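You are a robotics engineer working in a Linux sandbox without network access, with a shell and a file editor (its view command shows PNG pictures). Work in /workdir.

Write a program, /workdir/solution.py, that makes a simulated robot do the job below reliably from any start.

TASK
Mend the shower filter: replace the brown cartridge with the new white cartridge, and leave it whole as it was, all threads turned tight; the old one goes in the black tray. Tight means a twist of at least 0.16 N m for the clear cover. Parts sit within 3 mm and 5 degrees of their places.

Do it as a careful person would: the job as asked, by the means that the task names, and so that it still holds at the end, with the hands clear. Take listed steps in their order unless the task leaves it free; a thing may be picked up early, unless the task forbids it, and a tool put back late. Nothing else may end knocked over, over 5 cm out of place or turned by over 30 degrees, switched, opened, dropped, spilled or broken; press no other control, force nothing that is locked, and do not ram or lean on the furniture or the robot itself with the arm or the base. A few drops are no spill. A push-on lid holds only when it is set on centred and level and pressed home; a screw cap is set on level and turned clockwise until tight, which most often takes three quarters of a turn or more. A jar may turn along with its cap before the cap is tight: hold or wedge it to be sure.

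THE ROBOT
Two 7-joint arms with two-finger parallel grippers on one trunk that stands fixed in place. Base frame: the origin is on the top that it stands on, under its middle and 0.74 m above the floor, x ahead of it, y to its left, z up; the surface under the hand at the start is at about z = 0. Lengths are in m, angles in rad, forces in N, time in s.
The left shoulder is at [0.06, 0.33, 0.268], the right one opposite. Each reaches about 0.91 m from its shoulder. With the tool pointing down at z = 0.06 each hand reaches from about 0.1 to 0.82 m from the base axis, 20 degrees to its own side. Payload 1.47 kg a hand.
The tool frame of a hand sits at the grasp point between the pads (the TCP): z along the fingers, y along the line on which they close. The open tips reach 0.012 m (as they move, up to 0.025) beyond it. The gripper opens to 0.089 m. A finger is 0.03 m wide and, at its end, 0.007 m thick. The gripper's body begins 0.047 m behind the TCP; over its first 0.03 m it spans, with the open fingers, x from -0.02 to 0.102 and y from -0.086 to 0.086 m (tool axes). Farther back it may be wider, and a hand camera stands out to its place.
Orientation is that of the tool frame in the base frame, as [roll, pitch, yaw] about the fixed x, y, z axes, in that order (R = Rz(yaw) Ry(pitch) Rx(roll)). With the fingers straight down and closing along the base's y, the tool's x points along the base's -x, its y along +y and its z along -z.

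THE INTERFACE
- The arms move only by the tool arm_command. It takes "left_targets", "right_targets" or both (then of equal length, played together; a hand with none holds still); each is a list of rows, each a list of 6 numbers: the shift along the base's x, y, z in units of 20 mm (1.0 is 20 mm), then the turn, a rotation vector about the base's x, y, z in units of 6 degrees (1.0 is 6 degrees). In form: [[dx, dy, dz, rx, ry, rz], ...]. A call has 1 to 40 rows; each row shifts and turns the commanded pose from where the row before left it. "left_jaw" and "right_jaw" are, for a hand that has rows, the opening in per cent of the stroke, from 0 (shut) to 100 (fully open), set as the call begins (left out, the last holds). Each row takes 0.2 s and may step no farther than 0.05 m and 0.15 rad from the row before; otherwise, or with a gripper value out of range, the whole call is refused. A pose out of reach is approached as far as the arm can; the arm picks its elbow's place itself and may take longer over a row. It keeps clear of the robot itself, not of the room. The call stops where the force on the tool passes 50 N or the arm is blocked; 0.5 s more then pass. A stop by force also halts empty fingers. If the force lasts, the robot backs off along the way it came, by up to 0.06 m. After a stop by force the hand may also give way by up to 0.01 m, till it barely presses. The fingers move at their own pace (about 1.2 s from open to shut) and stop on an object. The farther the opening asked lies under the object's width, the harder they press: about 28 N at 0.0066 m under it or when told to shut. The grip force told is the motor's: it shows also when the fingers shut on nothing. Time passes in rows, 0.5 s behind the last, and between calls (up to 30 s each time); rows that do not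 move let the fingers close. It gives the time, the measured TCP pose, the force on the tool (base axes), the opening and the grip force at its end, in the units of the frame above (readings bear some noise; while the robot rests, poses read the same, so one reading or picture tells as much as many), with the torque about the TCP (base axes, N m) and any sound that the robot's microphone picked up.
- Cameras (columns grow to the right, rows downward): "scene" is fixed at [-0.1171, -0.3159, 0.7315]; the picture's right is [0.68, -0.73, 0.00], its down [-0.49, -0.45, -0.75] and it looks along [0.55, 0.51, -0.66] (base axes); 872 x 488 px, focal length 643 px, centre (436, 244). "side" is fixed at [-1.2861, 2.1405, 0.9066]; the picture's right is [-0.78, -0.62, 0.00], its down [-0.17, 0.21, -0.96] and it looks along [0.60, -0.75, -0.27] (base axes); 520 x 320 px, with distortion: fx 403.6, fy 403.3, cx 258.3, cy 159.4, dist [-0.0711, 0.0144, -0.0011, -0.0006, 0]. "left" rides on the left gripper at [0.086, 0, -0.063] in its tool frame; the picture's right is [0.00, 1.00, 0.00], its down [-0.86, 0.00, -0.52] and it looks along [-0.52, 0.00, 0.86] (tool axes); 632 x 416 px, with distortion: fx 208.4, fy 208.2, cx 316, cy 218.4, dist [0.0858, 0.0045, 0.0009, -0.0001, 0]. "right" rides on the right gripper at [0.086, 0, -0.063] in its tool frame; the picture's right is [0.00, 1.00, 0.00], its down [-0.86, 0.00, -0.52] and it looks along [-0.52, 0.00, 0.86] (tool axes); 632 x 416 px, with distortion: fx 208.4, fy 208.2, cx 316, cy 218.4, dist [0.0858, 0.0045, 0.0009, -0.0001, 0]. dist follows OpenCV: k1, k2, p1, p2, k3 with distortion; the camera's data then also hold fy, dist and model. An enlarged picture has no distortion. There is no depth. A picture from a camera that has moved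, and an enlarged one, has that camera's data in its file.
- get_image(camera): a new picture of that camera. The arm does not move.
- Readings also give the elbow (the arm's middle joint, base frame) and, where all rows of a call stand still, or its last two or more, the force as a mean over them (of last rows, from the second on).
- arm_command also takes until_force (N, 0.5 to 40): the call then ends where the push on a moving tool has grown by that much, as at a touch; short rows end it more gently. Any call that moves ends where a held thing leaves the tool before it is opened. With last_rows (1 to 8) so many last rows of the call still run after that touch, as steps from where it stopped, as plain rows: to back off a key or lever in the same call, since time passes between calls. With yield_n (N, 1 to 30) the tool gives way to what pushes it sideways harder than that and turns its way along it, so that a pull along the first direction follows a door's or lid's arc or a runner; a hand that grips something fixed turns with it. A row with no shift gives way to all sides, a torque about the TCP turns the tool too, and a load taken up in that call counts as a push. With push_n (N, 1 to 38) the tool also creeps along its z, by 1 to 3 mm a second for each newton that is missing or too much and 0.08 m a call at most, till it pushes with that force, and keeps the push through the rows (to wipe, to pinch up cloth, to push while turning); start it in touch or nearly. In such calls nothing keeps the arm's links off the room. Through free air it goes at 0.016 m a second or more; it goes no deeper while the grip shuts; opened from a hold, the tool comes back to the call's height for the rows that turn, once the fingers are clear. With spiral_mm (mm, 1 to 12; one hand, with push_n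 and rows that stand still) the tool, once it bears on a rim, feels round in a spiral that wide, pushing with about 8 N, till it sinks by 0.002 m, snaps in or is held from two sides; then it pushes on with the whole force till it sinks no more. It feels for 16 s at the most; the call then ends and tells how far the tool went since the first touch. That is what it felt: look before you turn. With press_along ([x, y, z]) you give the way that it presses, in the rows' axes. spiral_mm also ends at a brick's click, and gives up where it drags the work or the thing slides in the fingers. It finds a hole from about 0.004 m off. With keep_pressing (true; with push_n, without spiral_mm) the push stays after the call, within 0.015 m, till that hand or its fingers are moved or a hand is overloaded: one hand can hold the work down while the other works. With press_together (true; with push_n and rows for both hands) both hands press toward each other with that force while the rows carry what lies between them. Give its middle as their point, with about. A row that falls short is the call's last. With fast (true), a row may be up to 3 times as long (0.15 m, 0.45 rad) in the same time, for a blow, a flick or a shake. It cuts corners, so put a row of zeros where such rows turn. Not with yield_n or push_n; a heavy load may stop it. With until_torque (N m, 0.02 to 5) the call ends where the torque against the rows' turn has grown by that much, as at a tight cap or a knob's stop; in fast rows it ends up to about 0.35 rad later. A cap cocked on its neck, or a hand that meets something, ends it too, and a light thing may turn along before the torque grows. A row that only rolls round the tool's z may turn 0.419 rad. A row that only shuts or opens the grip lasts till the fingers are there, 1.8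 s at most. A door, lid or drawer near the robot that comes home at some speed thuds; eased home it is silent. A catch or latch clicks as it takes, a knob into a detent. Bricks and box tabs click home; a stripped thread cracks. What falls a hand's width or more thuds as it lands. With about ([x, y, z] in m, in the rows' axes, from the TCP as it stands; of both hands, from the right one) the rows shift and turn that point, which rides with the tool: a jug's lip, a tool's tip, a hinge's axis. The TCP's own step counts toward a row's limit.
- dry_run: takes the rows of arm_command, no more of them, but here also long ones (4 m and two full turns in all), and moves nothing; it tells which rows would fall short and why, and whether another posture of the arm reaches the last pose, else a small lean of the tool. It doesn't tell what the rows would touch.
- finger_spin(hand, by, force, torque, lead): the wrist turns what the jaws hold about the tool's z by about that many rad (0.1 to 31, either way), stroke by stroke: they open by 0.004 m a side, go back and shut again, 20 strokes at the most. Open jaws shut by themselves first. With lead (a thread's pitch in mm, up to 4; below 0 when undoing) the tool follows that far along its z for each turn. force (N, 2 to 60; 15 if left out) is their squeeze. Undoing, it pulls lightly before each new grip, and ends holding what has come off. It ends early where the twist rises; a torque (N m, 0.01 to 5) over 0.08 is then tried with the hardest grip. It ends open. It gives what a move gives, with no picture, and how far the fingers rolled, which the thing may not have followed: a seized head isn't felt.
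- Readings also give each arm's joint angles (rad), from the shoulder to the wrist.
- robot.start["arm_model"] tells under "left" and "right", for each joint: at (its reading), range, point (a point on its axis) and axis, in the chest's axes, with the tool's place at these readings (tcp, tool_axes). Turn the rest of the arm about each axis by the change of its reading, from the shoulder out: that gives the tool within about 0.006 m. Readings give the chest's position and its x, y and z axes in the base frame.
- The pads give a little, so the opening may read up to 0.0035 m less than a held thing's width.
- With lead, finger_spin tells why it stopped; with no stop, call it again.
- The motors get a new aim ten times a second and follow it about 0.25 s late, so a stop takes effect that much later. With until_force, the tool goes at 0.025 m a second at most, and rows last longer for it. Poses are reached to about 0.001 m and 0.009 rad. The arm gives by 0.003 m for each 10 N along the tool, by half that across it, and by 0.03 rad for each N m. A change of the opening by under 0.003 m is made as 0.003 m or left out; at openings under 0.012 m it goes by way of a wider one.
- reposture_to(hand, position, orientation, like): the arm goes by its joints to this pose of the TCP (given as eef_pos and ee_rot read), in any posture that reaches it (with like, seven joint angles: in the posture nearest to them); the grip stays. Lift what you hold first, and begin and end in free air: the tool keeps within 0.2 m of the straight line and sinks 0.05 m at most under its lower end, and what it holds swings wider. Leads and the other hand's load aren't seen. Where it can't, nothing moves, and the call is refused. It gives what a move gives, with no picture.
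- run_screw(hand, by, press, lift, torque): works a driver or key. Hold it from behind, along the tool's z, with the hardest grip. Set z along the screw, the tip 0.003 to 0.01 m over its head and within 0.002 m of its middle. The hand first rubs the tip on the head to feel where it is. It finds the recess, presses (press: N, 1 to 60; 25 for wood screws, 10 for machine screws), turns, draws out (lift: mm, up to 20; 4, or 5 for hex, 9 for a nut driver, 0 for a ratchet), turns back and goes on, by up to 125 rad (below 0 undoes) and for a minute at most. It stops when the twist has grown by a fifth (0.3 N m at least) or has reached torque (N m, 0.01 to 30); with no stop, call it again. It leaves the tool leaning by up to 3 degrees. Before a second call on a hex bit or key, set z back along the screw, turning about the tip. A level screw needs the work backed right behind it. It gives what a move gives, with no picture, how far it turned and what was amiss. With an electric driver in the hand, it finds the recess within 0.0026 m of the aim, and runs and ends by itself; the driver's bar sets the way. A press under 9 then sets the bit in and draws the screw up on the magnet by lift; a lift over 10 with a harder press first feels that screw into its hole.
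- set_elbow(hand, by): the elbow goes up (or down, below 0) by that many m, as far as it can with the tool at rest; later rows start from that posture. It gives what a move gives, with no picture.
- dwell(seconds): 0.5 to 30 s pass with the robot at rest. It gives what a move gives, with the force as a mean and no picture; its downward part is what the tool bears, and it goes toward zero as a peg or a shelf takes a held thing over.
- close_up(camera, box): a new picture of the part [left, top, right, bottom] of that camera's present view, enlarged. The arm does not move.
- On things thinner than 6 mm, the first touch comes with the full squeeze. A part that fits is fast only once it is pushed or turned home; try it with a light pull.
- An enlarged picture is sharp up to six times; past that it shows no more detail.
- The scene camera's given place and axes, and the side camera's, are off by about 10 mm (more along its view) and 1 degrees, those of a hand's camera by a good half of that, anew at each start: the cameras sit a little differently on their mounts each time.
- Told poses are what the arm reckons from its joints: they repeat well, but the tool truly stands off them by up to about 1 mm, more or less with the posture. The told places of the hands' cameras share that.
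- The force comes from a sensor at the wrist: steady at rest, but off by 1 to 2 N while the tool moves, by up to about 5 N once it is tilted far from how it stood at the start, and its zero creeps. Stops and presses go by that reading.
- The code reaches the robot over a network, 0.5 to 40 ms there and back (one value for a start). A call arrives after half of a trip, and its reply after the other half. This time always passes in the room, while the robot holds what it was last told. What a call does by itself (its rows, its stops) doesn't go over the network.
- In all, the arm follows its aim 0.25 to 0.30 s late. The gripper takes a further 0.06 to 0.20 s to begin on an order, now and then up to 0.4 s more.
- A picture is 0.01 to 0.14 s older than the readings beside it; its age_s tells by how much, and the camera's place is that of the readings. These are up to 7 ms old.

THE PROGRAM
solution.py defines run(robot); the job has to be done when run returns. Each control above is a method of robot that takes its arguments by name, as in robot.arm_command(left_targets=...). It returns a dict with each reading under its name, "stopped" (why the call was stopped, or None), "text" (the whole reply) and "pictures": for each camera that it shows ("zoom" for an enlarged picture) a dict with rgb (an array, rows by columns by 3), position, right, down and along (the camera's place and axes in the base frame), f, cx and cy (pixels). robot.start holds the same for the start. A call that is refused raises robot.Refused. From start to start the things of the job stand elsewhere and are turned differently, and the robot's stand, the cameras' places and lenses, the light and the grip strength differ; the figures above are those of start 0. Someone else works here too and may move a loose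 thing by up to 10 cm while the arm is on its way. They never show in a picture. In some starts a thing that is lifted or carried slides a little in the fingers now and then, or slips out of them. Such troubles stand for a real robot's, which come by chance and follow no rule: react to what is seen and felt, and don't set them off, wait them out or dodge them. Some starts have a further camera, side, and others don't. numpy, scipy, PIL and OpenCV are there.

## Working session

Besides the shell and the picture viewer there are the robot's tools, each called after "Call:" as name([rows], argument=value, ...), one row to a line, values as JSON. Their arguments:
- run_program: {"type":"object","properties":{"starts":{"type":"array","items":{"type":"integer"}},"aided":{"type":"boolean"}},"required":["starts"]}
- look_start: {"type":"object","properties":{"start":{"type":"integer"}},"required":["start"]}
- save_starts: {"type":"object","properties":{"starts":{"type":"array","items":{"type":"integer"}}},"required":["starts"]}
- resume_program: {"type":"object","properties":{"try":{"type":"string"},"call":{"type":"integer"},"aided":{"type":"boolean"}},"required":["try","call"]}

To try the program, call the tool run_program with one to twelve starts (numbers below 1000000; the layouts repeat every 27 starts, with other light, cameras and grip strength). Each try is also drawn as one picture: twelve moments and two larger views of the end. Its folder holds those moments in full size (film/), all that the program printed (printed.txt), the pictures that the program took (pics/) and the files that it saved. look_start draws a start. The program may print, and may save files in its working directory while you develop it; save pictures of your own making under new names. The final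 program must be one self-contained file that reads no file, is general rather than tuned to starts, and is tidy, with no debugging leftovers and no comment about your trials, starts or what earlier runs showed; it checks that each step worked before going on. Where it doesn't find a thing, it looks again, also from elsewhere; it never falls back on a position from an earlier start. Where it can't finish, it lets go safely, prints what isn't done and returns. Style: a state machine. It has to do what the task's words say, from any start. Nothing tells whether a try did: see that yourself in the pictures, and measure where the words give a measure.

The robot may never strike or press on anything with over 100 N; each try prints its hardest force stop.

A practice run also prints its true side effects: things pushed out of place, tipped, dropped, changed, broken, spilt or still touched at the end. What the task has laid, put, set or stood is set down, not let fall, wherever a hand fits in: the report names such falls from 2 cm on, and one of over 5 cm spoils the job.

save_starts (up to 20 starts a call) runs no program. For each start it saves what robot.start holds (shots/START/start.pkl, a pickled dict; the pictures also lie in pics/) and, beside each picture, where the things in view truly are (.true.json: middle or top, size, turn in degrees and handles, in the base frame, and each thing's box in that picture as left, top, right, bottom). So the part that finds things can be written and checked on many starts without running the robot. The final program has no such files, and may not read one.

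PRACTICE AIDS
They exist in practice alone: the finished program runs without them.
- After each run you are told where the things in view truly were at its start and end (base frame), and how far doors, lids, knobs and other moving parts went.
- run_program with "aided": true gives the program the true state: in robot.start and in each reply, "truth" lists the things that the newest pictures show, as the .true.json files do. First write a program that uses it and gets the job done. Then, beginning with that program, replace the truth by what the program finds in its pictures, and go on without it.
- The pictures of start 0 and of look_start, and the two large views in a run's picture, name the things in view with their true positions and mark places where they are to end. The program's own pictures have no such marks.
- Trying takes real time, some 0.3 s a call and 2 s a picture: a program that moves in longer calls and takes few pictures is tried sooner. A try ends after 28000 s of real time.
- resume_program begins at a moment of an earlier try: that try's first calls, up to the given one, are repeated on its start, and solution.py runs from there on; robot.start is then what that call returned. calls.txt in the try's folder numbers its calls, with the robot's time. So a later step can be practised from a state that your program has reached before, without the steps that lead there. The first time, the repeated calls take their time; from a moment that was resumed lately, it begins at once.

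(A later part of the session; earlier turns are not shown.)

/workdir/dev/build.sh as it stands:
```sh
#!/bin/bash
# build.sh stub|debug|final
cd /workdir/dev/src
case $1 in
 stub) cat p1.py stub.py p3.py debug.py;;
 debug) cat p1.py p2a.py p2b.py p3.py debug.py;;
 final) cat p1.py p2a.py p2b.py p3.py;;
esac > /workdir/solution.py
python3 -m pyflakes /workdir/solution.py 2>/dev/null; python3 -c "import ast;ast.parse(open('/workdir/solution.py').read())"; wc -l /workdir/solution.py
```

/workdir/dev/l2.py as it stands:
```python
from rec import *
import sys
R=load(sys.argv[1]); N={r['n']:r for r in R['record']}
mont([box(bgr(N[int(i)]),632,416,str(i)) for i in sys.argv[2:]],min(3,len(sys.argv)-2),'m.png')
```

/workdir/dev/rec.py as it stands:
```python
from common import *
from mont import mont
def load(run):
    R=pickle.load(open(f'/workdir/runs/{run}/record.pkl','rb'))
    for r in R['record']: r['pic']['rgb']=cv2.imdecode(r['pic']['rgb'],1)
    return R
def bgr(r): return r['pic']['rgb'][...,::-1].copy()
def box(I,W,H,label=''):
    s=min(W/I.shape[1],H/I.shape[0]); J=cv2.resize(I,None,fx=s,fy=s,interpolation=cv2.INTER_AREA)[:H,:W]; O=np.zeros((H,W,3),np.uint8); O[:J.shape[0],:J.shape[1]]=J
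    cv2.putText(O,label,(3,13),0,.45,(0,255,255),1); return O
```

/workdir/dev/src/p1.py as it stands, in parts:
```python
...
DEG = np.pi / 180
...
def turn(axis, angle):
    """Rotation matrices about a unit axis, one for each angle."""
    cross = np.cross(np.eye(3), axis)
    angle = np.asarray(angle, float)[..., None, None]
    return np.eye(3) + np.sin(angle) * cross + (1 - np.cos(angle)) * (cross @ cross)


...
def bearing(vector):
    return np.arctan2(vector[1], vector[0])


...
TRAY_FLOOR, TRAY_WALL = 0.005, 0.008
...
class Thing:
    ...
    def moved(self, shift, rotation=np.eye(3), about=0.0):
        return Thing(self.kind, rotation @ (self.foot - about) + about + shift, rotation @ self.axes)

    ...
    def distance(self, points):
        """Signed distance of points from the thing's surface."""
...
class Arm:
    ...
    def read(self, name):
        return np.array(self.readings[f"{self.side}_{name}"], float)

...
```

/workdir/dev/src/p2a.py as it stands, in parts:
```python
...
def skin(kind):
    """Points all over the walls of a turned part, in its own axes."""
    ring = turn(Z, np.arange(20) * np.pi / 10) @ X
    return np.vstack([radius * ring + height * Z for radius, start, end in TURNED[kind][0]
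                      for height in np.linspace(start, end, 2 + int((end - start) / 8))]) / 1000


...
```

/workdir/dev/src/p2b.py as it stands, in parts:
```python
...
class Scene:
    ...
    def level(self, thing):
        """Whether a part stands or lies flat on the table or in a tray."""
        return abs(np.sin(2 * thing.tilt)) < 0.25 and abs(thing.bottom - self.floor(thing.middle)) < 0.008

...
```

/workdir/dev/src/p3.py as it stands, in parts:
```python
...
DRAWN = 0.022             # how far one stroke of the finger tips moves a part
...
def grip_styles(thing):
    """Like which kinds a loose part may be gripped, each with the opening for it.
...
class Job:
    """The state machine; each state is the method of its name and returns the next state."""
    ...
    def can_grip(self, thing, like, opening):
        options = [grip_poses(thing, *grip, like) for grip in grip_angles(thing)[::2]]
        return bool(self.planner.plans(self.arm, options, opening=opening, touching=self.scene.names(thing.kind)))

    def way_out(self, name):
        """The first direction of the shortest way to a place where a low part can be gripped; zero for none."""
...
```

```bash
cd /workdir/dev; cat src/p1.py
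```

```text
"""Replace the cartridge of a shower filter with a two-armed robot.

The filter is a stack: body, cartridge (push fit), sieve (loose), seal (push
fit) and a screwed cover.  One hand, the worker, handles the parts from above;
the other, the helper, holds the filter down while the push fits are pulled.
Things are found by matching their outlines in the hand cameras' pictures.
The job itself is the state machine in class Job.
"""
from collections import Counter
from contextlib import suppress
from copy import copy
from dataclasses import dataclass, field
from enum import Enum, auto
from functools import cached_property
from itertools import chain, product, takewhile

import cv2
import numpy as np
from scipy.spatial.transform import Rotation

X, Y, Z = np.eye(3)
DEG = np.pi / 180


class Stuck(Exception):
    """A step cannot be carried out."""


class NoWay(Stuck):
    """An arm has no clear posture or path for a move."""


class Lost(Stuck):
    """A thing is not where it was last known to be."""

    def __init__(self, thing, how):
        super().__init__(f"the {thing.kind} {how}")
        self.thing = thing


# ---------------------------------------------------------------- geometry

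def turn(axis, angle):
    """Rotation matrices about a unit axis, one for each angle."""
    cross = np.cross(np.eye(3), axis)
    angle = np.asarray(angle, float)[..., None, None]
    return np.eye(3) + np.sin(angle) * cross + (1 - np.cos(angle)) * (cross @ cross)


def apply(rotation, vector):
    return (rotation @ np.asarray(vector)[..., None])[..., 0]


def inverse(rotation):
    return np.swapaxes(rotation, -1, -2)


def dot(a, b):
    return np.einsum("...i,...i", a, b)


def norm(vector):
    return np.sqrt(dot(vector, vector))


def unit(vector):
    return vector / np.maximum(norm(vector), 1e-12)[..., None]


def wrap(angle):
    return (angle + np.pi) % (2 * np.pi) - np.pi


def bearing(vector):
    return np.arctan2(vector[1], vector[0])


def at_height(point, z):
    return np.array([point[0], point[1], z])


def hand_axes(heading, lean=0.0):
    """Tool axes with the fingers down, leaning toward where the camera looks."""
    return turn(Z, heading) @ turn(Y, -lean) @ np.diag([-1.0, 1.0, -1.0])


def tip_reach(opening):
    """How far the finger tips stand beyond the TCP; they swing on 55 mm links."""
    return np.sqrt(0.055 ** 2 - ((opening - 0.017) / 2) ** 2) - 0.0296


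# ------------------------------------------------------------------ things

@dataclass(frozen=True)
class Part:
    radius: float
    height: float
    seat: float        # height of its underside in the whole filter
    mouth: float       # height at which it meets the part that takes it
    grip_at: float     # height of the finger tips over its underside
    grip_width: float


OLD, NEW, SIEVE, SEAL, COVER = "brown cartridge", "white cartridge", "sieve", "seal", "cover"
BODY, SCRAP, SPARES, LEAFLET = "filter", "black tray", "spares tray", "leaflet"
PARTS = {
    OLD: Part(0.020, 0.097, 0.012, 0.047, 0.076, 0.0115),
    NEW: Part(0.020, 0.097, 0.012, 0.047, 0.046, 0.040),
    SIEVE: Part(0.020, 0.010, 0.082, 0.109, 0.0015, 0.040),
    SEAL: Part(0.0135, 0.010, 0.092, 0.109, 0.0015, 0.027),
    COVER: Part(0.029, 0.085, 0.035, 0.109, 0.042, 0.058),
}
TRAYS = {SCRAP: (0.065, 0.080, 0.022), SPARES: (0.105, 0.1125, 0.016)}  # half sides, height
TRAY_FLOOR, TRAY_WALL = 0.005, 0.008
DRUM, STEM = 0.070, 0.006  # height of a cartridge without its stem, and the stem's radius
SHEET_HALF, SHEET_FOOT, SHEET_TOP = 0.21, np.array([0, -0.0965, 0.002]), np.array([0, 0.045, 0.265])


@dataclass
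class Thing:
    kind: str
    foot: np.ndarray  # the middle of its underside
    axes: np.ndarray = field(default_factory=lambda: np.eye(3))

    @property
    def middle(self):
        return self.foot + self.axes[:, 2] * (PARTS[self.kind].height / 2 if self.kind in PARTS else 0)

    @property
    def tilt(self):
        return np.arccos(np.clip(self.axes[2, 2], -1, 1))

    @property
    def pointing(self):
        """The bearing toward which it is tilted."""
        return bearing(self.axes[:, 2])

    @property
    def fallen(self):
        return self.tilt > 25 * DEG

    @property
    def bottom(self):
        """The height of this part's lowest point."""
        part = PARTS[self.kind]
        return self.middle[2] - part.height / 2 * abs(np.cos(self.tilt)) - part.radius * np.sin(self.tilt)

    @property
    def top(self):
        return 2 * self.middle[2] - self.bottom

    def axis_at(self, z):
        return self.foot + self.axes[:, 2] * (z - self.foot[2]) / self.axes[2, 2]

    def moved(self, shift, rotation=np.eye(3), about=0.0):
        return Thing(self.kind, rotation @ (self.foot - about) + about + shift, rotation @ self.axes)

    def flipped(self):
        return self.moved(0, turn(self.axes[:, 0], np.pi), self.middle)

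    def covers(self, points, inset=0.0):
        """Whether points lie over this tray."""
        return (np.abs((points - self.foot) @ self.axes)[..., :2] + inset < TRAYS[self.kind][:2]).all(-1)

    def corners(self):
        """Points round what the thing stands on."""
        a, b = TRAYS.get(self.kind, (SHEET_HALF, -SHEET_FOOT[1]) if self.kind == LEAFLET else (0.02, 0.02))[:2]
        return [self.foot + self.axes @ (x, y, 0) for x, y in product((-a, a), (-b, b))]

    def solids(self):
        """Boxes (three half sizes) and cylinders (two), with middle and axes."""
        square = np.eye(3)
        if self.kind in PARTS:
            part = PARTS[self.kind]
            sizes = [(part.radius, DRUM), (STEM, part.height)] if self.kind in (OLD, NEW) else [(part.radius, part.height)]
            return [((radius, height / 2), Z * height / 2, square) for radius, height in sizes]
        if self.kind == BODY:
            return [((0.029, 0.0235), Z * 0.0235, square), ((0.049, 0.013, 0.016), Z * 0.016, square)]
        if self.kind in TRAYS:
            a, b, h = TRAYS[self.kind]
            w = TRAY_WALL / 2
            return ([((a, b, TRAY_FLOOR), np.zeros(3), square)]
                    + [((w, b, h), X * s * (a - w), square) for s in (-1, 1)]
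                    + [((a, w, h), Y * s * (b - w), square) for s in (-1, 1)])
        slope = SHEET_TOP - SHEET_FOOT
        return [((SHEET_HALF, norm(slope) / 2, 0.006), SHEET_FOOT + slope / 2,
                 turn(X, np.arctan2(slope[2], slope[1]))),
                ((SHEET_HALF, 0.05, 0.15), Y * 0.045, square)]

    def distance(self, points):
        """Signed distance of points from the thing's surface."""
        local = (points - self.foot) @ self.axes
        nearest = np.inf
        for half, middle, axes in self.solids():
            p = np.abs((local - middle) @ axes)
            if len(half) == 2:
                p = np.stack([norm(p[..., :2]), p[..., 2]], -1)
            out = p - half
            nearest = np.minimum(nearest, norm(np.maximum(out, 0)) + np.minimum(out.max(-1), 0))
        return nearest


# -------------------------------------------------------------------- arms

STROKE = 0.0888
GIVE = 0.0003  # m per N along the tool
# Balls that cover the right arm with all joints at zero: link, x, y, z from the shoulder, radius.
LINK_BALLS = np.array([
    (0, 0, 0, -.22, .06), (0, 0, 0, -.16, .055), (0, 0, 0, -.11, .055),
    (1, 0, 0, -.06, .055), (1, 0, 0, 0, .057), (1, 0, .045, 0, .052), (2, 0, .085, 0, .052),
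    (2, 0, .09, .055, .05), (2, 0, .085, .11, .052), (2, 0, .045, .11, .052), (2, 0, 0, .115, .06),
    (3, 0, 0, .18, .06), (3, .03, .03, .24, .055), (3, .0525, .025, .293, .055),
    (3, .0525, -.03, .293, .055), (4, .0525, -.07, .293, .058), (4, .015, -.08, .35, .05),
    (4, -.025, -.07, .41, .055), (4, -.025, -.01, .41, .055), (4, -.025, 0, .46, .05),
    (5, -.025, 0, .51, .05), (5, -.025, -.05, .57, .045), (5, -.025, -.062, .6355, .048),
    (6, -.025, -.02, .6355, .047), (6, -.025, .028, .6355, .047), (6, -.065, .018, .6355, .047),
    (6, -.101, 0, .625, .043), (6, -.101, 0, .668, .042)])
# Balls that cover the gripper's body, the box on its back and the camera, in tool axes.
HAND_BALLS = np.array([
    (0, 0, -.172, .044), (0, .012, -.13, .038), (0, -.012, -.13, .038),
    (0, .022, -.095, .033), (0, -.022, -.095, .033),
    (0, .03, -.066, .025), (0, 0, -.066, .025), (0, -.03, -.066, .025),
    (-.042, .007, -.093, .018), (-.042, -.007, -.093, .018), (-.042, 0, -.11, .02),
    (.06, 0, -.11, .013), (.094, 0, -.083, .021)])
MAST_BALLS = np.array([(.01, 0, .03, .06)] + [(.02 - .27 * z, 0, z, .04) for z in np.arange(.08, .7, .05)])


class Arm:
    """Kinematics, readings and plain moves of one arm."""

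    def __init__(self, robot, side, readings):
        self.robot, self.side, self.readings = robot, side, readings
        model = robot.start["arm_model"][side]
        chest = np.array(robot.start["chest position"])
        self.limits = np.array(model["range"])
        self.pivots, self.spindles = np.array(model["point"]) + chest, unit(np.array(model["axis"]))
        frames = self.frames(-np.array(model["at"]))
        self.pivots = np.array([r @ p + t for (r, t), p in zip(frames, self.pivots)])
        self.spindles = np.round([r @ a for (r, _), a in zip(frames, self.spindles)])
        rotation, shift = frames[7]
        self.zero_tcp = rotation @ (model["tcp"] + chest) + shift
        self.zero_axes = np.round(rotation @ np.array(model["tool_axes"]).T)
        self.shoulder = self.pivots[0]
        self.sense = self.spindles[0, 2]  # the arms are mirror images
        self.outward = np.sign(self.shoulder[1])
        self.load = None          # the held part, as a Thing in tool axes
        self.tare = np.zeros(2)   # push and twist on the wrist just before the last grip
        self.mount = np.zeros(6)  # correction of the camera's told place and axes
        self.calibrated = False

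    # Kinematics, each for any array of postures.

    def frames(self, q):
        rotation, shift = turn(Z, 0 * q[..., 0]), 0 * q[..., :3]
        frames = [(rotation, shift)]
        for i, (pivot, spindle) in enumerate(zip(self.pivots, self.spindles)):
            step = turn(spindle, q[..., i])
            shift = shift + apply(rotation, pivot - step @ pivot)
            rotation = rotation @ step
            frames.append((rotation, shift))
        return frames

    def pose_at(self, q):
        rotation, shift = self.frames(q)[7]
        return rotation @ self.zero_tcp + shift, rotation @ self.zero_axes

    def postures(self, tcp, axes, roll):
        """The four postures that give a tool pose with the last joint at roll; NaN for none."""
        upper, fore = self.pivots[3] - self.shoulder, self.pivots[5] - self.pivots[3]
        wrist = axes @ self.zero_axes.T @ turn(Z, -self.sense * roll)
        span = tcp - wrist @ (self.zero_tcp - self.pivots[5]) - self.shoulder
        with np.errstate(invalid="ignore", divide="ignore"):
            bend = np.arccos((norm(span) ** 2 - upper @ upper - fore @ fore) / (2 * norm(upper) * norm(fore)))
            q4 = bend + np.arctan2(upper[0], upper[2]) - np.arctan2(fore[0], fore[2])
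            chord, line, hinge = unit(upper + turn(Y, q4) @ fore), unit(span), wrist[..., 1]
            slant = q4 - np.arctan2(chord[..., 0], chord[..., 2])
            along = (hinge * line).sum(-1)
            across = hinge - along[..., None] * line
            cosine = (-along / np.tan(slant) / norm(across))[..., None]
            sine = np.sqrt(1 - cosine ** 2)
        flat = np.stack([chord, np.cross(Y, chord), np.broadcast_to(Y, chord.shape)], -2)
        found = []
        for elbow, flip in product((-1, 1), repeat=2):
            normal = cosine * unit(across) + elbow * sine * np.cross(line, unit(across))
            ball = np.stack([line, normal, np.cross(line, normal)], -1) @ flat
            rest = inverse(ball @ turn(Y, q4)) @ wrist
            found.append(np.stack([
                self.sense * np.arctan2(flip * ball[..., 1, 2], flip * ball[..., 0, 2]),
                flip * np.arccos(np.clip(ball[..., 2, 2], -1, 1)),
                self.sense * np.arctan2(flip * ball[..., 2, 1], -flip * ball[..., 2, 0]),
                q4,
                self.sense * np.arctan2(-rest[..., 0, 1], rest[..., 1, 1]),
                np.arctan2(-rest[..., 2, 0], rest[..., 2, 2]),
                np.broadcast_to(wrap(roll), q4.shape)], -1))
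        return np.array(found)

    def easy_roll(self, tcp, axes):
        """The last joint's angle that turns the wrist toward the shoulder."""
        back = apply(self.zero_axes @ inverse(axes), self.shoulder - tcp)
        return -self.sense * np.arctan2(back[..., 1], back[..., 0])

    def balls(self, q, opening=None):
        """Middles, radii and links of the balls round the arm; fingers and load are link 8."""
        opening = self.opening if opening is None else opening
        tip, half = tip_reach(opening), opening / 2
        knuckles = [(0, s * (half + out), z, radius) for s in (-1, 1) for out, z, radius in
                    ((0.034, 2 * tip - 0.092, 0.013), (0.012, tip - 0.05, 0.016))]
        fingers = [(x, s * (half + 0.004), tip - back, 0.007) for s, x, back in
                   product((-1, 1), (-0.009, 0.009), (0.007, 0.025))]
        if self.load:
            part = PARTS[self.load.kind]
            end = min(part.radius, part.height / 2)
            fingers += [(*(self.load.foot + self.load.axes[:, 2] * h), part.radius)
                        for h in np.linspace(end, part.height - end, 3)]
        hand = np.vstack([HAND_BALLS, knuckles, fingers])
        middles = np.vstack([LINK_BALLS[:, 1:4] * (1, -self.outward, 1) + self.shoulder,
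                             hand[:, :3] @ self.zero_axes.T + self.zero_tcp])
        links = np.r_[LINK_BALLS[:, 0], [7] * (len(hand) - len(fingers)), [8] * len(fingers)]
        placed = [middles[np.minimum(links, 7) == i] @ inverse(rotation) + shift[..., None, :]
                  for i, (rotation, shift) in enumerate(self.frames(q))]
        return np.concatenate(placed, -2), np.r_[LINK_BALLS[:, 4], hand[:, 3]], links

    # Readings.

    def read(self, name):
        return np.array(self.readings[f"{self.side}_{name}"], float)

    tcp = property(lambda self: self.read("eef_pos"))
    axes = property(lambda self: Rotation.from_euler("xyz", self.read("ee_rot")).as_matrix())
    heading = property(lambda self: np.arctan2(-self.axes[0, 1], self.axes[1, 1]))
    joints = property(lambda self: self.read("joint angles"))
    opening = property(lambda self: float(self.read("grip_width")))
    push = property(lambda self: self.read("force")[2])
    weight = property(lambda self: self.tare[0] - self.push)
    twist = property(lambda self: self.read("moment")[2] - self.tare[1])

    def carried(self):
        """The held part in base axes."""
        return Thing(self.load.kind, self.tcp + self.axes @ self.load.foot, self.axes @ self.load.axes)

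    def take(self, thing):
        self.load = Thing(thing.kind, (thing.foot - self.tcp) @ self.axes, self.axes.T @ thing.axes)

    def unloaded(self):
        """The arm without what it holds, to plan later moves with."""
        arm = copy(self)
        arm.load = None
        return arm

    # Moves.

    def call(self, control, **arguments):
        reply = getattr(self.robot, control)(**arguments)
        self.readings.update(reply)
        if self.load and "left the tool" in (reply["stopped"] or ""):
            self.readings.update(self.robot.dwell(seconds=1.5))
        if self.load and self.opening < 0.005:
            lost, self.load = self.carried(), None
            raise Lost(lost, "slipped from the fingers")
        return reply

    def rows(self, steps, **options):
        """Play steps (shift in m, turn in rad); tell whether they ran to their end."""
        options[f"{self.side}_targets"] = (np.array(steps) / np.repeat([0.02, 6 * DEG], 3)).tolist()
        return not self.call("arm_command", **options)["stopped"]

    def rest(self, rows=2, **options):
        self.rows(np.zeros((rows, 6)), **options)

    def jaw(self, opening):
        self.rest(1, **{f"{self.side}_jaw": float(np.clip(100 * opening / STROKE, 0, 100))})

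    def spread(self, opening):
        if abs(opening - self.opening) > 0.003:
            self.jaw(opening)

    def grip(self, width, name):
        self.tare = self.push, self.read("moment")[2]
        self.jaw(0.0)
        if not -0.0045 < width - self.opening < (0.012 if name == SEAL else 0.0045):
            raise Stuck(f"the {self.side} hand has no proper grip on the {name}")

    def glide(self, tcp, axes=None, pace=0.02, **options):
        """Move in a straight line, by pace in each row."""
        swing = np.zeros(3) if axes is None else Rotation.from_matrix(axes @ self.axes.T).as_rotvec()
        count = int(np.clip(np.ceil(max(norm(tcp - self.tcp) / pace, norm(swing) / 0.12)), 1, 40))
        return self.rows([np.r_[tcp - self.tcp, swing] / count] * count, **options)

    def rise(self, by, pace=0.02):
        self.glide(self.tcp + Z * by, pace=pace)

    def settle(self, tcp, axes, within=0.002):
        """Reach a pose in free air."""
        for _ in range(3):
            if norm((tcp - self.tcp) * (1, 1, 0.3)) < within and np.abs(axes - self.axes).max() < 0.01:
                break
            self.glide(tcp, axes, pace=0.01)

    def feel(self, tcp, force=4.0, axes=None, pace=0.004):
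        """Move until the pose is reached or something holds the tool; tell which."""
        for _ in range(4):
            before = self.tcp
            if self.glide(tcp, axes, pace, until_force=force):
                return norm(tcp - self.tcp) < 0.003 + GIVE * force
            if norm(self.tcp - before) < 0.001:
                break
        return False

    def spin(self, angle, pace=0.4, **options):
        """Turn the upright tool counterclockwise as seen from above."""
        count = max(1, int(np.ceil(abs(angle) / pace)))
        return self.rows([np.r_[0, 0, 0, Z * angle / count]] * count, **options)

    def bear(self, height, force):
        """Push straight down to a height or a force, in steps that undo the arm's sideways give."""
        start, axes, sunk = self.tcp, self.axes, 0.0
        for _ in range(40):
            before = self.tcp[2]
            if before < height + 0.0005 or self.push > force:
                break
            self.glide(at_height(start, max(before - min(sunk, 0.002), height) - 0.0015), axes, pace=0.002)
            sunk = before - self.tcp[2]

    def ease(self):
        """Take back the downward push that the arm's give has stored."""
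        start, axes = self.tcp, self.axes
        for _ in range(8):
            if self.push < 4:
                break
            self.glide(at_height(start, self.tcp[2] + GIVE * min(1.2 * self.push, 10)), axes)


# ---------------------------------------------------------------- planning

RANKS_TRIED = (0, 1, 3, 7, 15, 30, 60, 120)  # plans of neighbouring ranks are much alike


@dataclass
class Plan:
    cost: float
    option: int
    poses: list
    postures: np.ndarray


class Planner:
    """Chooses postures and joint paths that keep the arms off the things and each other."""

    def __init__(self, arms, things):
        self.arms, self.things = arms, things
        self.random = np.random.default_rng(0)

    def other(self, arm):
        return next(a for a in self.arms if a.side != arm.side)

    def landmarks(self):
        """Points that span the part of the table which is known."""
        return np.array([arm.shoulder for arm in self.arms] + [p for thing in self.things.values() for p in thing.corners()])

    def clearance(self, arm, q, opening=None, touching=(), other_q=None):
        """The narrowest gap for each posture; the gripper may meet the things in touching."""
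        middles, radii, links = arm.balls(q, opening)
        gaps = middles[..., 2] - radii
        if touching:
            gaps[..., links == 8] = 1.0
        if LEAFLET not in self.things:  # the tallest thing may stand anywhere
            gaps[..., links >= 4] -= SHEET_TOP[2]
        sides = self.landmarks()[:, 1]  # and others as tall may stand beside the workplace
        inside = np.minimum(middles[..., 1] - sides.min(), sides.max() - middles[..., 1]) + 0.14
        gaps = np.minimum(gaps, np.hypot(*np.maximum([inside, middles[..., 2] - SHEET_TOP[2]], 0)) - radii)
        for name, thing in self.things.items():
            points = middles
            if touching and thing.kind in TRAYS:  # fingers may go down to a tray's floor
                points = middles.copy()
                points[..., links == 8, 2] = np.maximum(points[..., links == 8, 2], radii[links == 8] + 0.016)
            gap = thing.distance(points) - radii
            if name in touching:
                gap[..., links >= 7] = 1.0
            gaps = np.minimum(gaps, gap)
        least = gaps[..., links >= 2].min(-1)

        def between(mine, theirs, their_radii):
            a = middles[..., mine, :]
            square = (a * a).sum(-1)[..., None] + (theirs * theirs).sum(-1)[..., None, :] - 2 * a @ inverse(theirs)
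            return (np.sqrt(np.abs(square)) - radii[mine, None] - their_radii).min((-1, -2))

        other = self.other(arm)
        theirs, their_radii, _ = other.balls(other.joints if other_q is None else other_q)
        trunk = links <= 2
        return np.min([least, between(links >= 2, theirs, their_radii) - 0.008,
                       between(links >= 2, MAST_BALLS[:, :3], MAST_BALLS[:, 3]) - 0.008,
                       between(links >= 6, middles[..., trunk, :], radii[trunk])], 0)

    def plans(self, arm, options, rolls=12, bias=0.0, gap=0.003, **context):
        """Clear postures, best first, for options that each are a short run of tool poses."""
        tcp = np.array([[pose[0] for pose in option] for option in options])
        axes = np.array([[pose[1] for pose in option] for option in options])
        roll = arm.easy_roll(tcp[:, :1], axes[:, :1]) + np.arange(rolls)[:, None, None] * 2 * np.pi / rolls
        q = arm.postures(tcp, axes, roll)
        first, twin = q[..., :1, :], q[[1, 0, 3, 2]]
        q = np.where((norm(twin - first) < norm(q - first))[..., None], twin, q).reshape(-1, tcp.shape[1], 7)
        option = np.arange(len(q)) % len(options)
        slack = np.minimum(q - arm.limits[:, 0], arm.limits[:, 1] - q).min((1, 2)) - 0.06
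        change = np.ptp(q, axis=1).max(-1)
        keep = (slack > 0.02) & (change < 1.0) & (q[..., 3].min(1) > 0.7) & (q[..., 5].min(1) > 0.15)
        q, option, slack, change = q[keep], option[keep], slack[keep], change[keep]
        if not len(q):
            return []
        gaps = self.clearance(arm, q, **context).min(1)
        rotation, shift = arm.frames(q[:, -1])[3]
        elbow = (rotation @ arm.pivots[3] + shift)[:, 2]
        cost = (0.06 / np.clip(gaps, 0.001, 0.04) + 0.1 / np.minimum(slack, 0.5) + change - 4 * elbow
                + 0.5 * np.abs(q[:, 0, 2]) + 0.8 * np.abs(q[:, 0, 4]) + 0.15 * norm(q[:, 0] - arm.joints)
                + np.broadcast_to(bias, len(options))[option])
        return [Plan(cost[i], option[i], options[option[i]], q[i]) for i in np.argsort(cost) if gaps[i] > gap]

    def raised(self, arm, q, by):
        """The posture near q with the tool that much higher, or q if there is none."""
        tcp, axes = arm.pose_at(q)
        near = arm.postures(tcp + Z * by, axes, q[6] + np.linspace(-0.3, 0.3, 13)).reshape(-1, 7)
        near = near[((near > arm.limits[:, 0] + 0.05) & (near < arm.limits[:, 1] - 0.05)).all(1)]
        return near[np.argmin(norm(near - q))] if len(near) else q

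    def route(self, arm, goal):
        """Postures that lead to the goal by clear straight lines of the joints, or None."""
        start = arm.joints
        ends = np.array([start, goal])
        end_gaps, end_tcps = self.clearance(arm, ends), arm.pose_at(ends)[0]

        def clear(stops):
            q = np.vstack([np.linspace(a, b, 3 + int(norm(b - a) / 0.06)) for a, b in zip([start] + stops, stops)])
            wanted = (end_gaps - 0.003 + 0.1 * norm(arm.pose_at(q)[0][:, None] - end_tcps)).min(1)
            return (self.clearance(arm, q) > np.minimum(wanted, 0.022)).all()

        lifts = [[]] + [[self.raised(arm, q, by) for q in which] for by in (0.05, 0.11, 0.2)
                        for which in ([start], [goal], [start, goal])]
        for stops in lifts:
            if clear(stops + [goal]):
                return stops + [goal]
        first, last = self.raised(arm, start, 0.11), self.raised(arm, goal, 0.11)
        for spread in np.linspace(0.1, 1.0, 150):
            via = (first + last) / 2 + self.random.normal(0, spread, 7)
            via = np.clip(via, arm.limits[:, 0] + 0.1, arm.limits[:, 1] - 0.1)
            for stops in ([via, goal], [first, via, last, goal]):
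                if clear(stops):
                    return stops
        return None

    def travel(self, arm, plans):
        """Take the arm to the first posture of the best plan that it can get to."""
        for plan in (plan for rank, plan in enumerate(plans) if rank in RANKS_TRIED):
            stops = self.route(arm, plan.postures[0])
            try:
                if stops and all(self.swing(arm, q) for q in stops):
                    return plan
            except arm.robot.Refused:
                continue
        raise NoWay(f"the {arm.side} arm has no clear way")

    def swing(self, arm, goal):
        """Follow a straight line of the joints, in pieces so short that the robot keeps to it."""
        line = arm.pose_at(np.linspace(arm.joints, goal, 12))[0]
        bulge = norm(line - np.linspace(line[0], line[-1], 12)).max()
        if bulge > 0.12 or line[:, 2].min() < line[[0, -1], 2].min() - 0.03:
            return self.swing(arm, (arm.joints + goal) / 2) and self.swing(arm, goal)
        tcp, axes = arm.pose_at(goal)
        if np.abs(goal - arm.joints).max() > 0.01:
            arm.call("reposture_to", hand=arm.side, position=tcp.tolist(), like=goal.tolist(),
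                     orientation=Rotation.from_matrix(axes).as_euler("xyz").tolist())
        return norm(arm.tcp - tcp) < 0.01 and np.abs(goal - arm.joints).max() < 0.5
```

```bash
cd /workdir/dev; cat src/debug.py; cat k3.py; cat rs.py
```

```text
# ---- development only
import pickle, sys, time, traceback
np.set_printoptions(precision=4, suppress=True, linewidth=220)
NAMES={BODY:'shower filter body',OLD:'brown cartridge',NEW:'white cartridge',SIEVE:'steel sieve',SEAL:'red seal',COVER:'clear cover',SCRAP:'black tray',SPARES:'spares tray',LEAFLET:'shower filter leaflet'}
TRUTH={}; RECORD=[]
INJECT={OLD:.3,NEW:.3,SIEVE:.1,SEAL:.1,COVER:.3}; MAXDROPS=2; SEED=5
def true_thing(k):
    t=TRUTH[NAMES[k]]; c=np.array(t['centre'])
    if k in PARTS: return Thing(k,c-Z*PARTS[k].height/2)
    return Thing(k,at_height(c,0),turn(Z,t['yaw']*DEG))
class Proxy:
    def __init__(s,robot): s._r=robot; s.start=robot.start; s.Refused=robot.Refused; s.n=0; s.job=None; s.drops=[]; s.rng=np.random.default_rng(SEED+int(1e5*abs(sum(robot.start['left_eef_pos'])))); s.see(robot.start)
    def see(s,r):
        for t in r.get('truth') or []:
            if 'centre' in t and t['name'] in NAMES.values():
                o=TRUTH.get(t['name'])
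                if o and (norm(np.array(o['centre'])-t['centre'])>0.0025 or abs(o['tilt']-t['tilt'])>1 or (abs(o['yaw']-t['yaw'])>2 and t['name'] in (NAMES[BODY],NAMES[SCRAP],NAMES[SPARES],NAMES[LEAFLET]))): print('      T',t['name'],t['centre'],t['yaw'],t['tilt'])
                TRUTH[t['name']]=t
    def inject(s,who):
        arm=s.job.arm
        if not (INJECT and arm.load) or arm.carried().bottom<0.115: return
        if s.rng.random()<INJECT.get(arm.load.kind,0) and s.drops.count(arm.load.kind)<1 and len(s.drops)<MAXDROPS:
            s.drops.append(arm.load.kind); print('INJECTED drop',arm.load.kind,'/'.join(who),arm.carried().foot)
            for jaw in (min(100,100*(arm.opening+0.02)/STROKE),0): s._r.arm_command(**{arm.side+'_targets':[[0]*6],arm.side+'_jaw':jaw}); s.n+=1
    def __getattr__(s,name):
        def call(**kw):
            s.n+=1
            who=[f.name for f in traceback.extract_stack()[:-1] if f.name not in('run','call','rows','<module>','<lambda>','<genexpr>','take','main','traced','_run_code','_run_module_as_main')]; full=who; who=who[-4:]
            if name in('arm_command','reposture_to'): s.inject(full)
            try: r=getattr(s._r,name)(**kw)
            except s.Refused as e: s.n-=1; print('  REFUSED',name,e,kw.get('like')); raise
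            J=s.job
            if name in('get_image','close_up'):
                s.see(r); p=dict(next(iter(r['pictures'].values()))); p['rgb']=cv2.imencode('.png',p['rgb'])[1]
                arm=next(a for a in J.arms if a.side==kw['camera'])
                RECORD.append(dict(n=s.n,who=[w for w in full if w!='look'],zoom=name=='close_up',side=arm.side,pic=p,truth={k:TRUTH.get(v) for k,v in NAMES.items()},
                    readings={k:v for k,v in arm.readings.items() if k.startswith(('left_','right_'))},stack=list(J.stack),part=J.part,mount=arm.mount.copy(),
                    load=arm.load and (arm.load.kind,arm.load.foot,arm.load.axes),things={k:(t.foot.copy(),t.axes.copy()) for k,t in J.things.items()}))
                print('  #%d'%s.n,'/'.join(who),name)
                return r
            side=kw.get('hand') or ('left' if 'left_targets' in kw else 'right'); g=lambda k:np.array(r[side+'_'+k])
            extra={k:(str(v)[11:18]+str(v)[28:60] if k=='stopped' else str(v)[:90]) for k,v in r.items() if not (k.startswith(('left_','right_','stopped in')) or k in('text','truth','pictures','clock','chest position','chest axes','stops so far') or 'allow a turn' in k) and v is not None}
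            if 'like' in kw and np.abs(g('joint angles')-kw['like']).max()>0.1: extra['unlike']=np.round(g('joint angles')-kw['like'],2)
            print('  #%d'%s.n,'/'.join(who),side[0],'t',r['clock'],g('eef_pos'),'F',g('force'),'Mz',g('moment')[2],'w',g('grip_width'),g('finger_force'),'q',np.round(g('joint angles'),1),extra or '')
            return r
        return call
def run(robot):
    OUT=sys.stdout; sys.stdout=LOG=open('log.txt','w',buffering=1)
    p=Proxy(robot); d=None
    if robot.start['clock']>0:
        here=np.r_[robot.start['left_eef_pos'],robot.start['right_eef_pos']]; INJECT.clear()
        d=min(pickle.load(open('/workdir/dev/resume.pkl','rb')).values(),key=lambda d:norm(d['here']-here)); p.start={**d['start'],**robot.start}
    p.job=job=Job(p)
    if d:
        job.things.update({k:Thing(k,*v) for k,v in d['things'].items()}); job.stack+=d['stack']; job.part=job.lost=d['part']; job.survey=lambda:State.DECIDE
        job.arm=job.worker=next(a for a in job.arms if a.side==d['side']); job.discarded=job.scrapped()
        for a in job.arms: a.mount=d['mounts'][a.side]; a.calibrated=a.mount.any()
    for st in State:
        n=st.name.lower()
        if hasattr(job,n) and n!='decide':
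            def wrapit(f,n):
                def traced(): print('STATE',n,job.part,job.arm.side,'cpu %.0f'%time.process_time()); return f()
                return traced
            setattr(job,n,wrapit(getattr(job,n),n))
    def err(t):
        if NAMES[t.kind] not in TRUTH: return t.foot
        T=TRUTH[NAMES[t.kind]]; c=np.array(T['centre'])
        if t.kind in PARTS: return '%s e%s tilt %.0f/%s'%(t.kind[:5],np.round(1000*(t.middle-c),1),t.tilt/DEG,T['tilt'])
        return '%s e%s yaw %.0f'%(t.kind[:5],np.round(1000*(t.foot-c)[:2],1),wrap(2*(bearing(t.axes[:,0])-T['yaw']*DEG))/2/DEG)
    def spy(obj,n,show):
        f=getattr(obj,n)
        def traced(*a,**k): r=f(*a,**k); print('      V',n,*show(r,*a,**k)); return r
        setattr(obj,n,traced)
    S=job.scene; FIT=[]; m0=View.match
    def m1(*a,**k): r=m0(*a,**k); FIT.append(round(r[1],2)); return r
    View.match=m1
    spy(S,'sight',lambda r,*a,**k:('fit %.2f'%r.fit,err(r.group[0]),err(r.group[-1]) if len(r.group)>1 else ''))
    spy(S,'inspect',lambda r,arm:('fit',*FIT[-2:],err(arm.carried()),'load',arm.load.foot,arm.load.axes[:,2]))
    spy(S,'discover',lambda r,v:(r,*[err(t) for k,t in S.things.items() if k not in S.stack]))
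    spy(S,'calibrate',lambda r,arm,s:(arm.mount,err(S.things[BODY])))
    s0=sift
    def s1(*a,**k): r=s0(*a,**k); print('      V sift',len(a[2]),*['%.2f'%x[0] for x in r],err(r[0][1][0])); return r
    globals()['sift']=s1
    try: job.run()
    except Exception: traceback.print_exc(file=sys.stdout)
    pickle.dump(dict(start={k:v for k,v in robot.start.items() if k!='pictures'},record=RECORD),open('record.pkl','wb'))
    print('.\n'*0,end=''); LOG.close(); sys.stdout=OUT; print(*[l for l in open('log.txt') if not l.startswith((' ','STATE')) or 'REFUSED' in l][-12:],sep='',end='')
    print('SUMMARY calls',p.n,'pictures',len(RECORD),'setbacks',{(k[0].name,k[1]):v for k,v in job.setbacks.items() if v},'cpu %.0f'%time.process_time())
from vis import *
import vis
exec(compile(open('src/p3.py').read(),'p3','exec'),vis.__dict__)
from vis import *
S=pickle.load(open('surveys.pkl','rb')); rng=np.random.default_rng(0); kind=sys.argv[1]
from collections import defaultdict
res=defaultdict(list)
for run in list(S)[::2]:
    start,recs,tr=S[run]; A,rd=arms({'start':start}); rd.update(recs[0]['readings'])
    T={k:Thing(k,at_height(np.array(t['centre']),0),turn(Z,t['yaw']*DEG)) for k,t in tr.items()}
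    arm=min(A.values(),key=lambda a:norm(T[NEW].foot-a.shoulder)); P=Planner(list(A.values()),T); L=T[LEAFLET]
    R=PARTS[kind].radius; yaw=rng.normal(0,12*DEG)+np.pi*rng.integers(2)
    ax=L.axes@turn(Z,yaw)@turn(Y,np.pi/2); mid=L.foot+L.axes@(rng.uniform(-.18,.18),SHEET_FOOT[1]-0.6*R-0.035*abs(np.sin(yaw)),R)
    for away in (0,0.02,0.04):
        t=Thing(kind,mid-ax[:,2]*PARTS[kind].height/2-away*L.axes[:,1],ax); T[kind]=t
        for like in ((OLD,NEW) if kind==OLD else (kind,)):
          for extra in (0.022,0.012):
            for cant in (0,15):
                opts=[]
                for by,lean,c in product((0,np.pi),range(-55,30,10),{-cant,cant}):
                    ps=vis.grip_poses(t,bearing(ax[:,2])+by,lean*DEG,like); r=turn(ax[:,2],c*DEG)
                    opts.append([(r@(p-t.middle)+t.middle,r@a) for p,a in ps])
                pl=P.plans(arm,opts,rolls=16,opening=PARTS[like].grip_width+extra,touching=list(TURNED),other_q=np.zeros(7))
                res[away,like[:5],extra,cant].append(bool(pl))
for k,v in res.items(): print(kind[:5],k,sum(v),len(v))
# rs.py RUN:CALL ...  store the job's state at these get_image calls
import pickle,sys,os,numpy as np
D=pickle.load(open('resume.pkl','rb')) if os.path.exists('resume.pkl') else {}
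for a in sys.argv[1:]:
    run,n=a.split(':'); R=pickle.load(open(f'/workdir/runs/{run}/record.pkl','rb')); rs=[r for r in R['record'] if r['n']<=int(n)]; r=rs[-1]
    D[a]=dict(here=np.r_[r['readings']['left_eef_pos'],r['readings']['right_eef_pos']],start=R['start'],things=r['things'],stack=r['stack'],side=r['side'],part=r['part'],mounts={x['side']:x['mount'] for x in rs})
pickle.dump(D,open('resume.pkl','wb'))
```

```bash
cd /workdir/dev; cat vis.py; cat > w1.py <<'E'
from vis import *
import vis,time
exec(compile(open('src/p3.py').read(),'p3','exec'),vis.__dict__)
from vis import *
R=pickle.load(open('../runs/048_start2713/record.pkl','rb'))
for r in R['record']: print(r['n'],r['who'][-4:],r['side'])
E
python3 w1.py | head -60; grep -n "STATE" ../runs/048_start2713/log.txt | head -20
```

```text
from rec import *
import types,os,time,sys
np.set_printoptions(precision=4,suppress=True,linewidth=200)
for f in ('p1','p2a','p2b'):
    if os.path.exists(f'/workdir/dev/src/{f}.py'): exec(compile(open(f'/workdir/dev/src/{f}.py').read(),f'/workdir/dev/src/{f}.py','exec'))
def tt(r,k):
    t=r['truth'][k]; c=np.array(t['centre'])
    if k in PARTS: return Thing(k,at_height(c,np.mean(t['foot_top_z'])-PARTS[k].height/2))
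    return Thing(k,at_height(c,0),turn(Z,t['yaw']*DEG))
def arms(R):
    rd={}; rob=types.SimpleNamespace(start=R['start']); return {s:Arm(rob,s,rd) for s in('left','right')},rd
def draw(v,things,I=None,col=(0,255,0),k=1,step=0.002):
    I=v.picture['rgb'][...,::-1].copy() if I is None else I
    if k!=1 and I.shape[1]<700: I=cv2.resize(I,None,fx=k,fy=k,interpolation=cv2.INTER_CUBIC)
    px,n,sh=v.trace(Shape(things,step))[:3]
    for p in px[sh]: cv2.circle(I,tuple(int(x) for x in np.rint(((p+.5)*k-.5)*16)),14,col,-1,cv2.LINE_AA,4)
    return I
def six(g,x):
    about=g[0].foot+g[0].axes[:,2]*0.03
    return [t.moved(x[:3],Rotation.from_rotvec(x[3:6]).as_matrix(),about) for t in g]
RUNS=['015_start0']+['017_start%d'%s for s in (13,19,22)]+['020_start%d'%s for s in (3,5,10,101)]
def subject(r):
    """names of what a recorded zoom was aimed at"""
    if r['who'][-1]=='inspect': return [r['load'][0]]
    best=None
    for n,(f,a) in r['things'].items():
        if n in r['stack'] or n==LEAFLET: continue
        c=f+Z*(0.04 if n==BODY else PARTS[n].height/2 if n in PARTS else 0)
        d=np.linalg.norm(proj(r['pic'],c)-(316,208))
        if best is None or d<best[0]: best=(d,n)
    n=best[1]
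    return [n] if n!=BODY else [BODY,COVER] if COVER in r['stack'] else [BODY]+r['stack']
def zooms(runs=RUNS,zoom=True):
    M=pickle.load(open('mounts.pkl','rb'))
    for run in runs:
        R=load(run); A,rd=arms(R)
        for i,r in enumerate(R['record']):
            if r['zoom']!=zoom or (run,r['side']) not in M: continue
            rd.update(r['readings']); a=A[r['side']]; a.mount=M[run,r['side']]; a.load=r['load'] and Thing(*r['load'])
            yield run,i,r,a
def balls_of(a,own=True):
    o=Arm(a.robot,'left' if a.side=='right' else 'right',a.readings)
    m,r,l=o.balls(o.joints); B=[np.c_[m,r]]
    if own: m,r,l=a.balls(a.joints); B.append(np.c_[m,r])
    return np.vstack(B)
def mk(a,r): return View(a,r['pic'],balls_of(a,r['who'][-1]!='inspect'))
def views(run,ns=None,zoom=False):
    R=load(run); A,rd=arms(R)
    for r in R['record']:
        if (r['n'] not in ns) if ns else r['zoom']!=zoom: continue
        rd.update(r['readings']); a=A[r['side']]; a.mount=r['mount']; a.calibrated=r['mount'].any(); a.load=r['load'] and Thing(*r['load'])
        yield r,a,View(a,r['pic'],balls_of(a,'inspect' not in r['who']))
2 ['search', 'seek', 'review'] left
3 ['search', 'seek', 'examine'] left
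4 ['search', 'seek', 'examine'] left
5 ['search', 'seek', 'examine'] left
6 ['search', 'seek', 'examine'] left
7 ['search', 'seek', 'examine'] left
8 ['search', 'seek', 'examine'] left
9 ['search', 'seek', 'examine'] left
10 ['search', 'seek', 'examine'] left
11 ['search', 'seek', 'examine'] left
12 ['search', 'seek', 'examine'] left
13 ['search', 'seek', 'examine'] left
14 ['search', 'seek', 'examine'] left
15 ['search', 'seek', 'examine'] left
16 ['search', 'seek', 'examine'] left
17 ['search', 'seek', 'examine'] left
18 ['search', 'seek', 'examine'] left
19 ['search', 'seek', 'examine'] left
20 ['search', 'seek', 'examine'] left
21 ['search', 'seek', 'examine'] left
24 ['search', 'seek', 'review'] left
25 ['search', 'seek', 'examine'] left
26 ['search', 'seek', 'examine'] left
27 ['search', 'seek', 'examine'] left
28 ['search', 'seek', 'examine'] left
29 ['search', 'seek', 'examine'] left
30 ['search', 'seek', 'examine'] left
31 ['search', 'seek', 'examine'] left
32 ['search', 'seek', 'examine'] left
33 ['search', 'seek', 'examine'] left
34 ['search', 'seek', 'examine'] left
35 ['search', 'seek', 'examine'] left
36 ['search', 'seek', 'examine'] left
37 ['search', 'seek', 'examine'] left
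38 ['search', 'seek', 'examine'] left
39 ['search', 'seek', 'examine'] left
40 ['search', 'seek', 'examine'] left
41 ['search', 'seek', 'examine'] left
43 ['search', 'seek', 'review'] left
44 ['search', 'seek', 'examine'] left
45 ['search', 'seek', 'examine'] left
46 ['search', 'seek', 'examine'] left
47 ['search', 'seek', 'examine'] left
48 ['search', 'seek', 'examine'] left
49 ['search', 'seek', 'examine'] left
50 ['search', 'seek', 'examine'] left
51 ['search', 'seek', 'examine'] left
52 ['search', 'seek', 'examine'] left
53 ['search', 'seek', 'examine'] left
54 ['search', 'seek', 'examine'] left
55 ['search', 'seek', 'examine'] left
56 ['search', 'seek', 'examine'] left
57 ['search', 'seek', 'examine'] left
58 ['search', 'seek', 'examine'] left
59 ['search', 'seek', 'examine'] left
60 ['search', 'seek', 'examine'] left
63 ['draw', 'approach', 'locate', 'review'] left
64 ['draw', 'approach', 'locate', 'sight'] left
71 ['draw', 'view_from_above', 'locate', 'review'] left
72 ['draw', 'view_from_above', 'locate', 'sight'] left
1:STATE survey brown cartridge left cpu 0
2:STATE search brown cartridge left cpu 0
156:STATE draw brown cartridge left cpu 30
172:STATE pick brown cartridge left cpu 33
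174:STATE recover brown cartridge left cpu 35
175:STATE pick brown cartridge left cpu 35
177:STATE recover brown cartridge left cpu 37
179:STATE calibrate brown cartridge right cpu 37
200:STATE pick brown cartridge right cpu 40
202:STATE recover brown cartridge right cpu 42
203:STATE pick brown cartridge right cpu 42
205:STATE recover brown cartridge right cpu 44
208:STATE pick brown cartridge left cpu 44
210:STATE recover brown cartridge left cpu 46
211:STATE pick brown cartridge left cpu 47
213:STATE finish brown cartridge left cpu 49
```

```bash
cd /workdir/dev; cat > w1.py <<'E'
from vis import *
import vis,time
exec(compile(open('src/p3.py').read(),'p3','exec'),vis.__dict__)
from vis import *
run,n=sys.argv[1],int(sys.argv[2])
R=pickle.load(open(f'../runs/{run}/record.pkl','rb'))
r=[r for r in R['record'] if r['n']<=n][-1]; r2=[x for x in R['record'] if x['n']>n]
r2=r2[0] if r2 else r
rob=types.SimpleNamespace(start={**R['start'],**r['readings']},Refused=KeyError)
J=Job(rob); J.things.update({k:Thing(k,*v) for k,v in r['things'].items()}); J.stack+=r['stack']; J.part=name=r['part']
J.things[name]=Thing(name,*r2['things'][name])
J.arm=J.worker=next(a for a in J.arms if a.side==r['side'])
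t=J.things[name]
for k,v in J.things.items(): print(k,v.middle,round(v.tilt/DEG),round(v.pointing/DEG),round(bearing(v.axes[:,0])/DEG))
print('level',J.scene.level(t),t.top)
t0=time.time(); print('way',J.way_out(name),time.time()-t0)
points = np.maximum(t.foot + skin(name) @ t.axes.T, (-np.inf, -np.inf, 2 * TRAY_FLOOR))
ax=turn(Z,t.pointing)
for i in range(-4,5):
    row=[]
    for j in range(-4,5):
        s=ax@(i*DRAWN,j*DRAWN,0)
        g=min((o.distance(points+s).min(),k[:3]) for k,o in J.things.items() if o is not t)
        row.append('%4.0f%s%s'%(g[0]*1000,g[1],'G' if g[0]>-0.01 and any(J.can_grip(t.moved(s),*st) for st in grip_styles(t)) else ' '))
    print(i,*row)
E
python3 w1.py 048_start2713 72; python3 l2.py 048_start2713 63 71
```

```text
leaflet [0.59   0.0732 0.    ] 0 0 -89
black tray [ 0.3053 -0.0817  0.    ] 0 0 70
spares tray [0.3316 0.2691 0.    ] 0 0 90
filter [0.4033 0.0819 0.    ] 0 0 147
white cartridge [0.2968 0.2263 0.0535] 0 0 -2
cover [0.1632 0.1651 0.0425] 0 0 -9
seal [0.2226 0.0631 0.005 ] 0 0 -2
sieve [ 0.4224 -0.1574  0.005 ] 0 0 -2
brown cartridge [0.4685 0.1087 0.019 ] 90 -76 -104
level True 0.039213237663153176
way [0. 0. 0.] 0.4738497734069824
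-4   -4spaG   -4spaG   -4spaG   -4spaG   -4spaG   -3spa    -6lea    -6lea    -6lea 
-3  -11fil    -4spaG   -4spaG   -4spaG   -4spaG   -5lea    -6lea    -6lea    -3lea 
-2  -15fil   -22fil    -8filG   -4spaG   -4spaG   -6lea    -6lea    -6lea     2lea 
-1  -18fil   -23fil   -17fil    -4spa    -4spa    -6lea    -6lea    -6lea     6lea 
0  -22fil   -18fil   -21fil    -1fil     0lea    -6lea    -6lea    -6lea     6lea 
1  -22fil   -16fil   -22fil   -10fil    -4lea    -6lea    -6lea    -4lea     1lea 
2  -22fil   -16fil   -22fil   -10filG   -6lea    -6lea    -6lea     1lea    -4lea 
3  -21fil   -14fil   -19fil    -9filG   -6lea    -6lea    -6lea     5lea    -9lea 
4    1filG  -10filG   -9filG   -8fil    -6lea    -6lea    -6lea     7lea   -14lea 
```

View /workdir/dev/m.png

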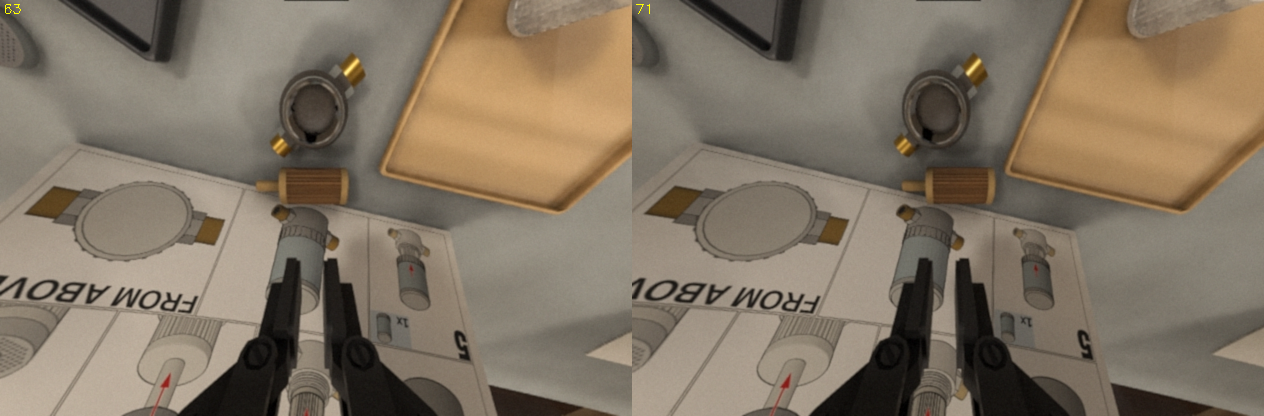

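```bash
cd /workdir/dev; sed -i 's/^INJECT={OLD.*MAXDROPS/INJECT={}; MAXDROPS/' src/debug.py; grep -n "^INJECT" src/debug.py; ./build.sh debug; cp -r src src_v3
```

```text
8:INJECT={}; MAXDROPS=2; SEED=5
2048 /workdir/solution.py
```

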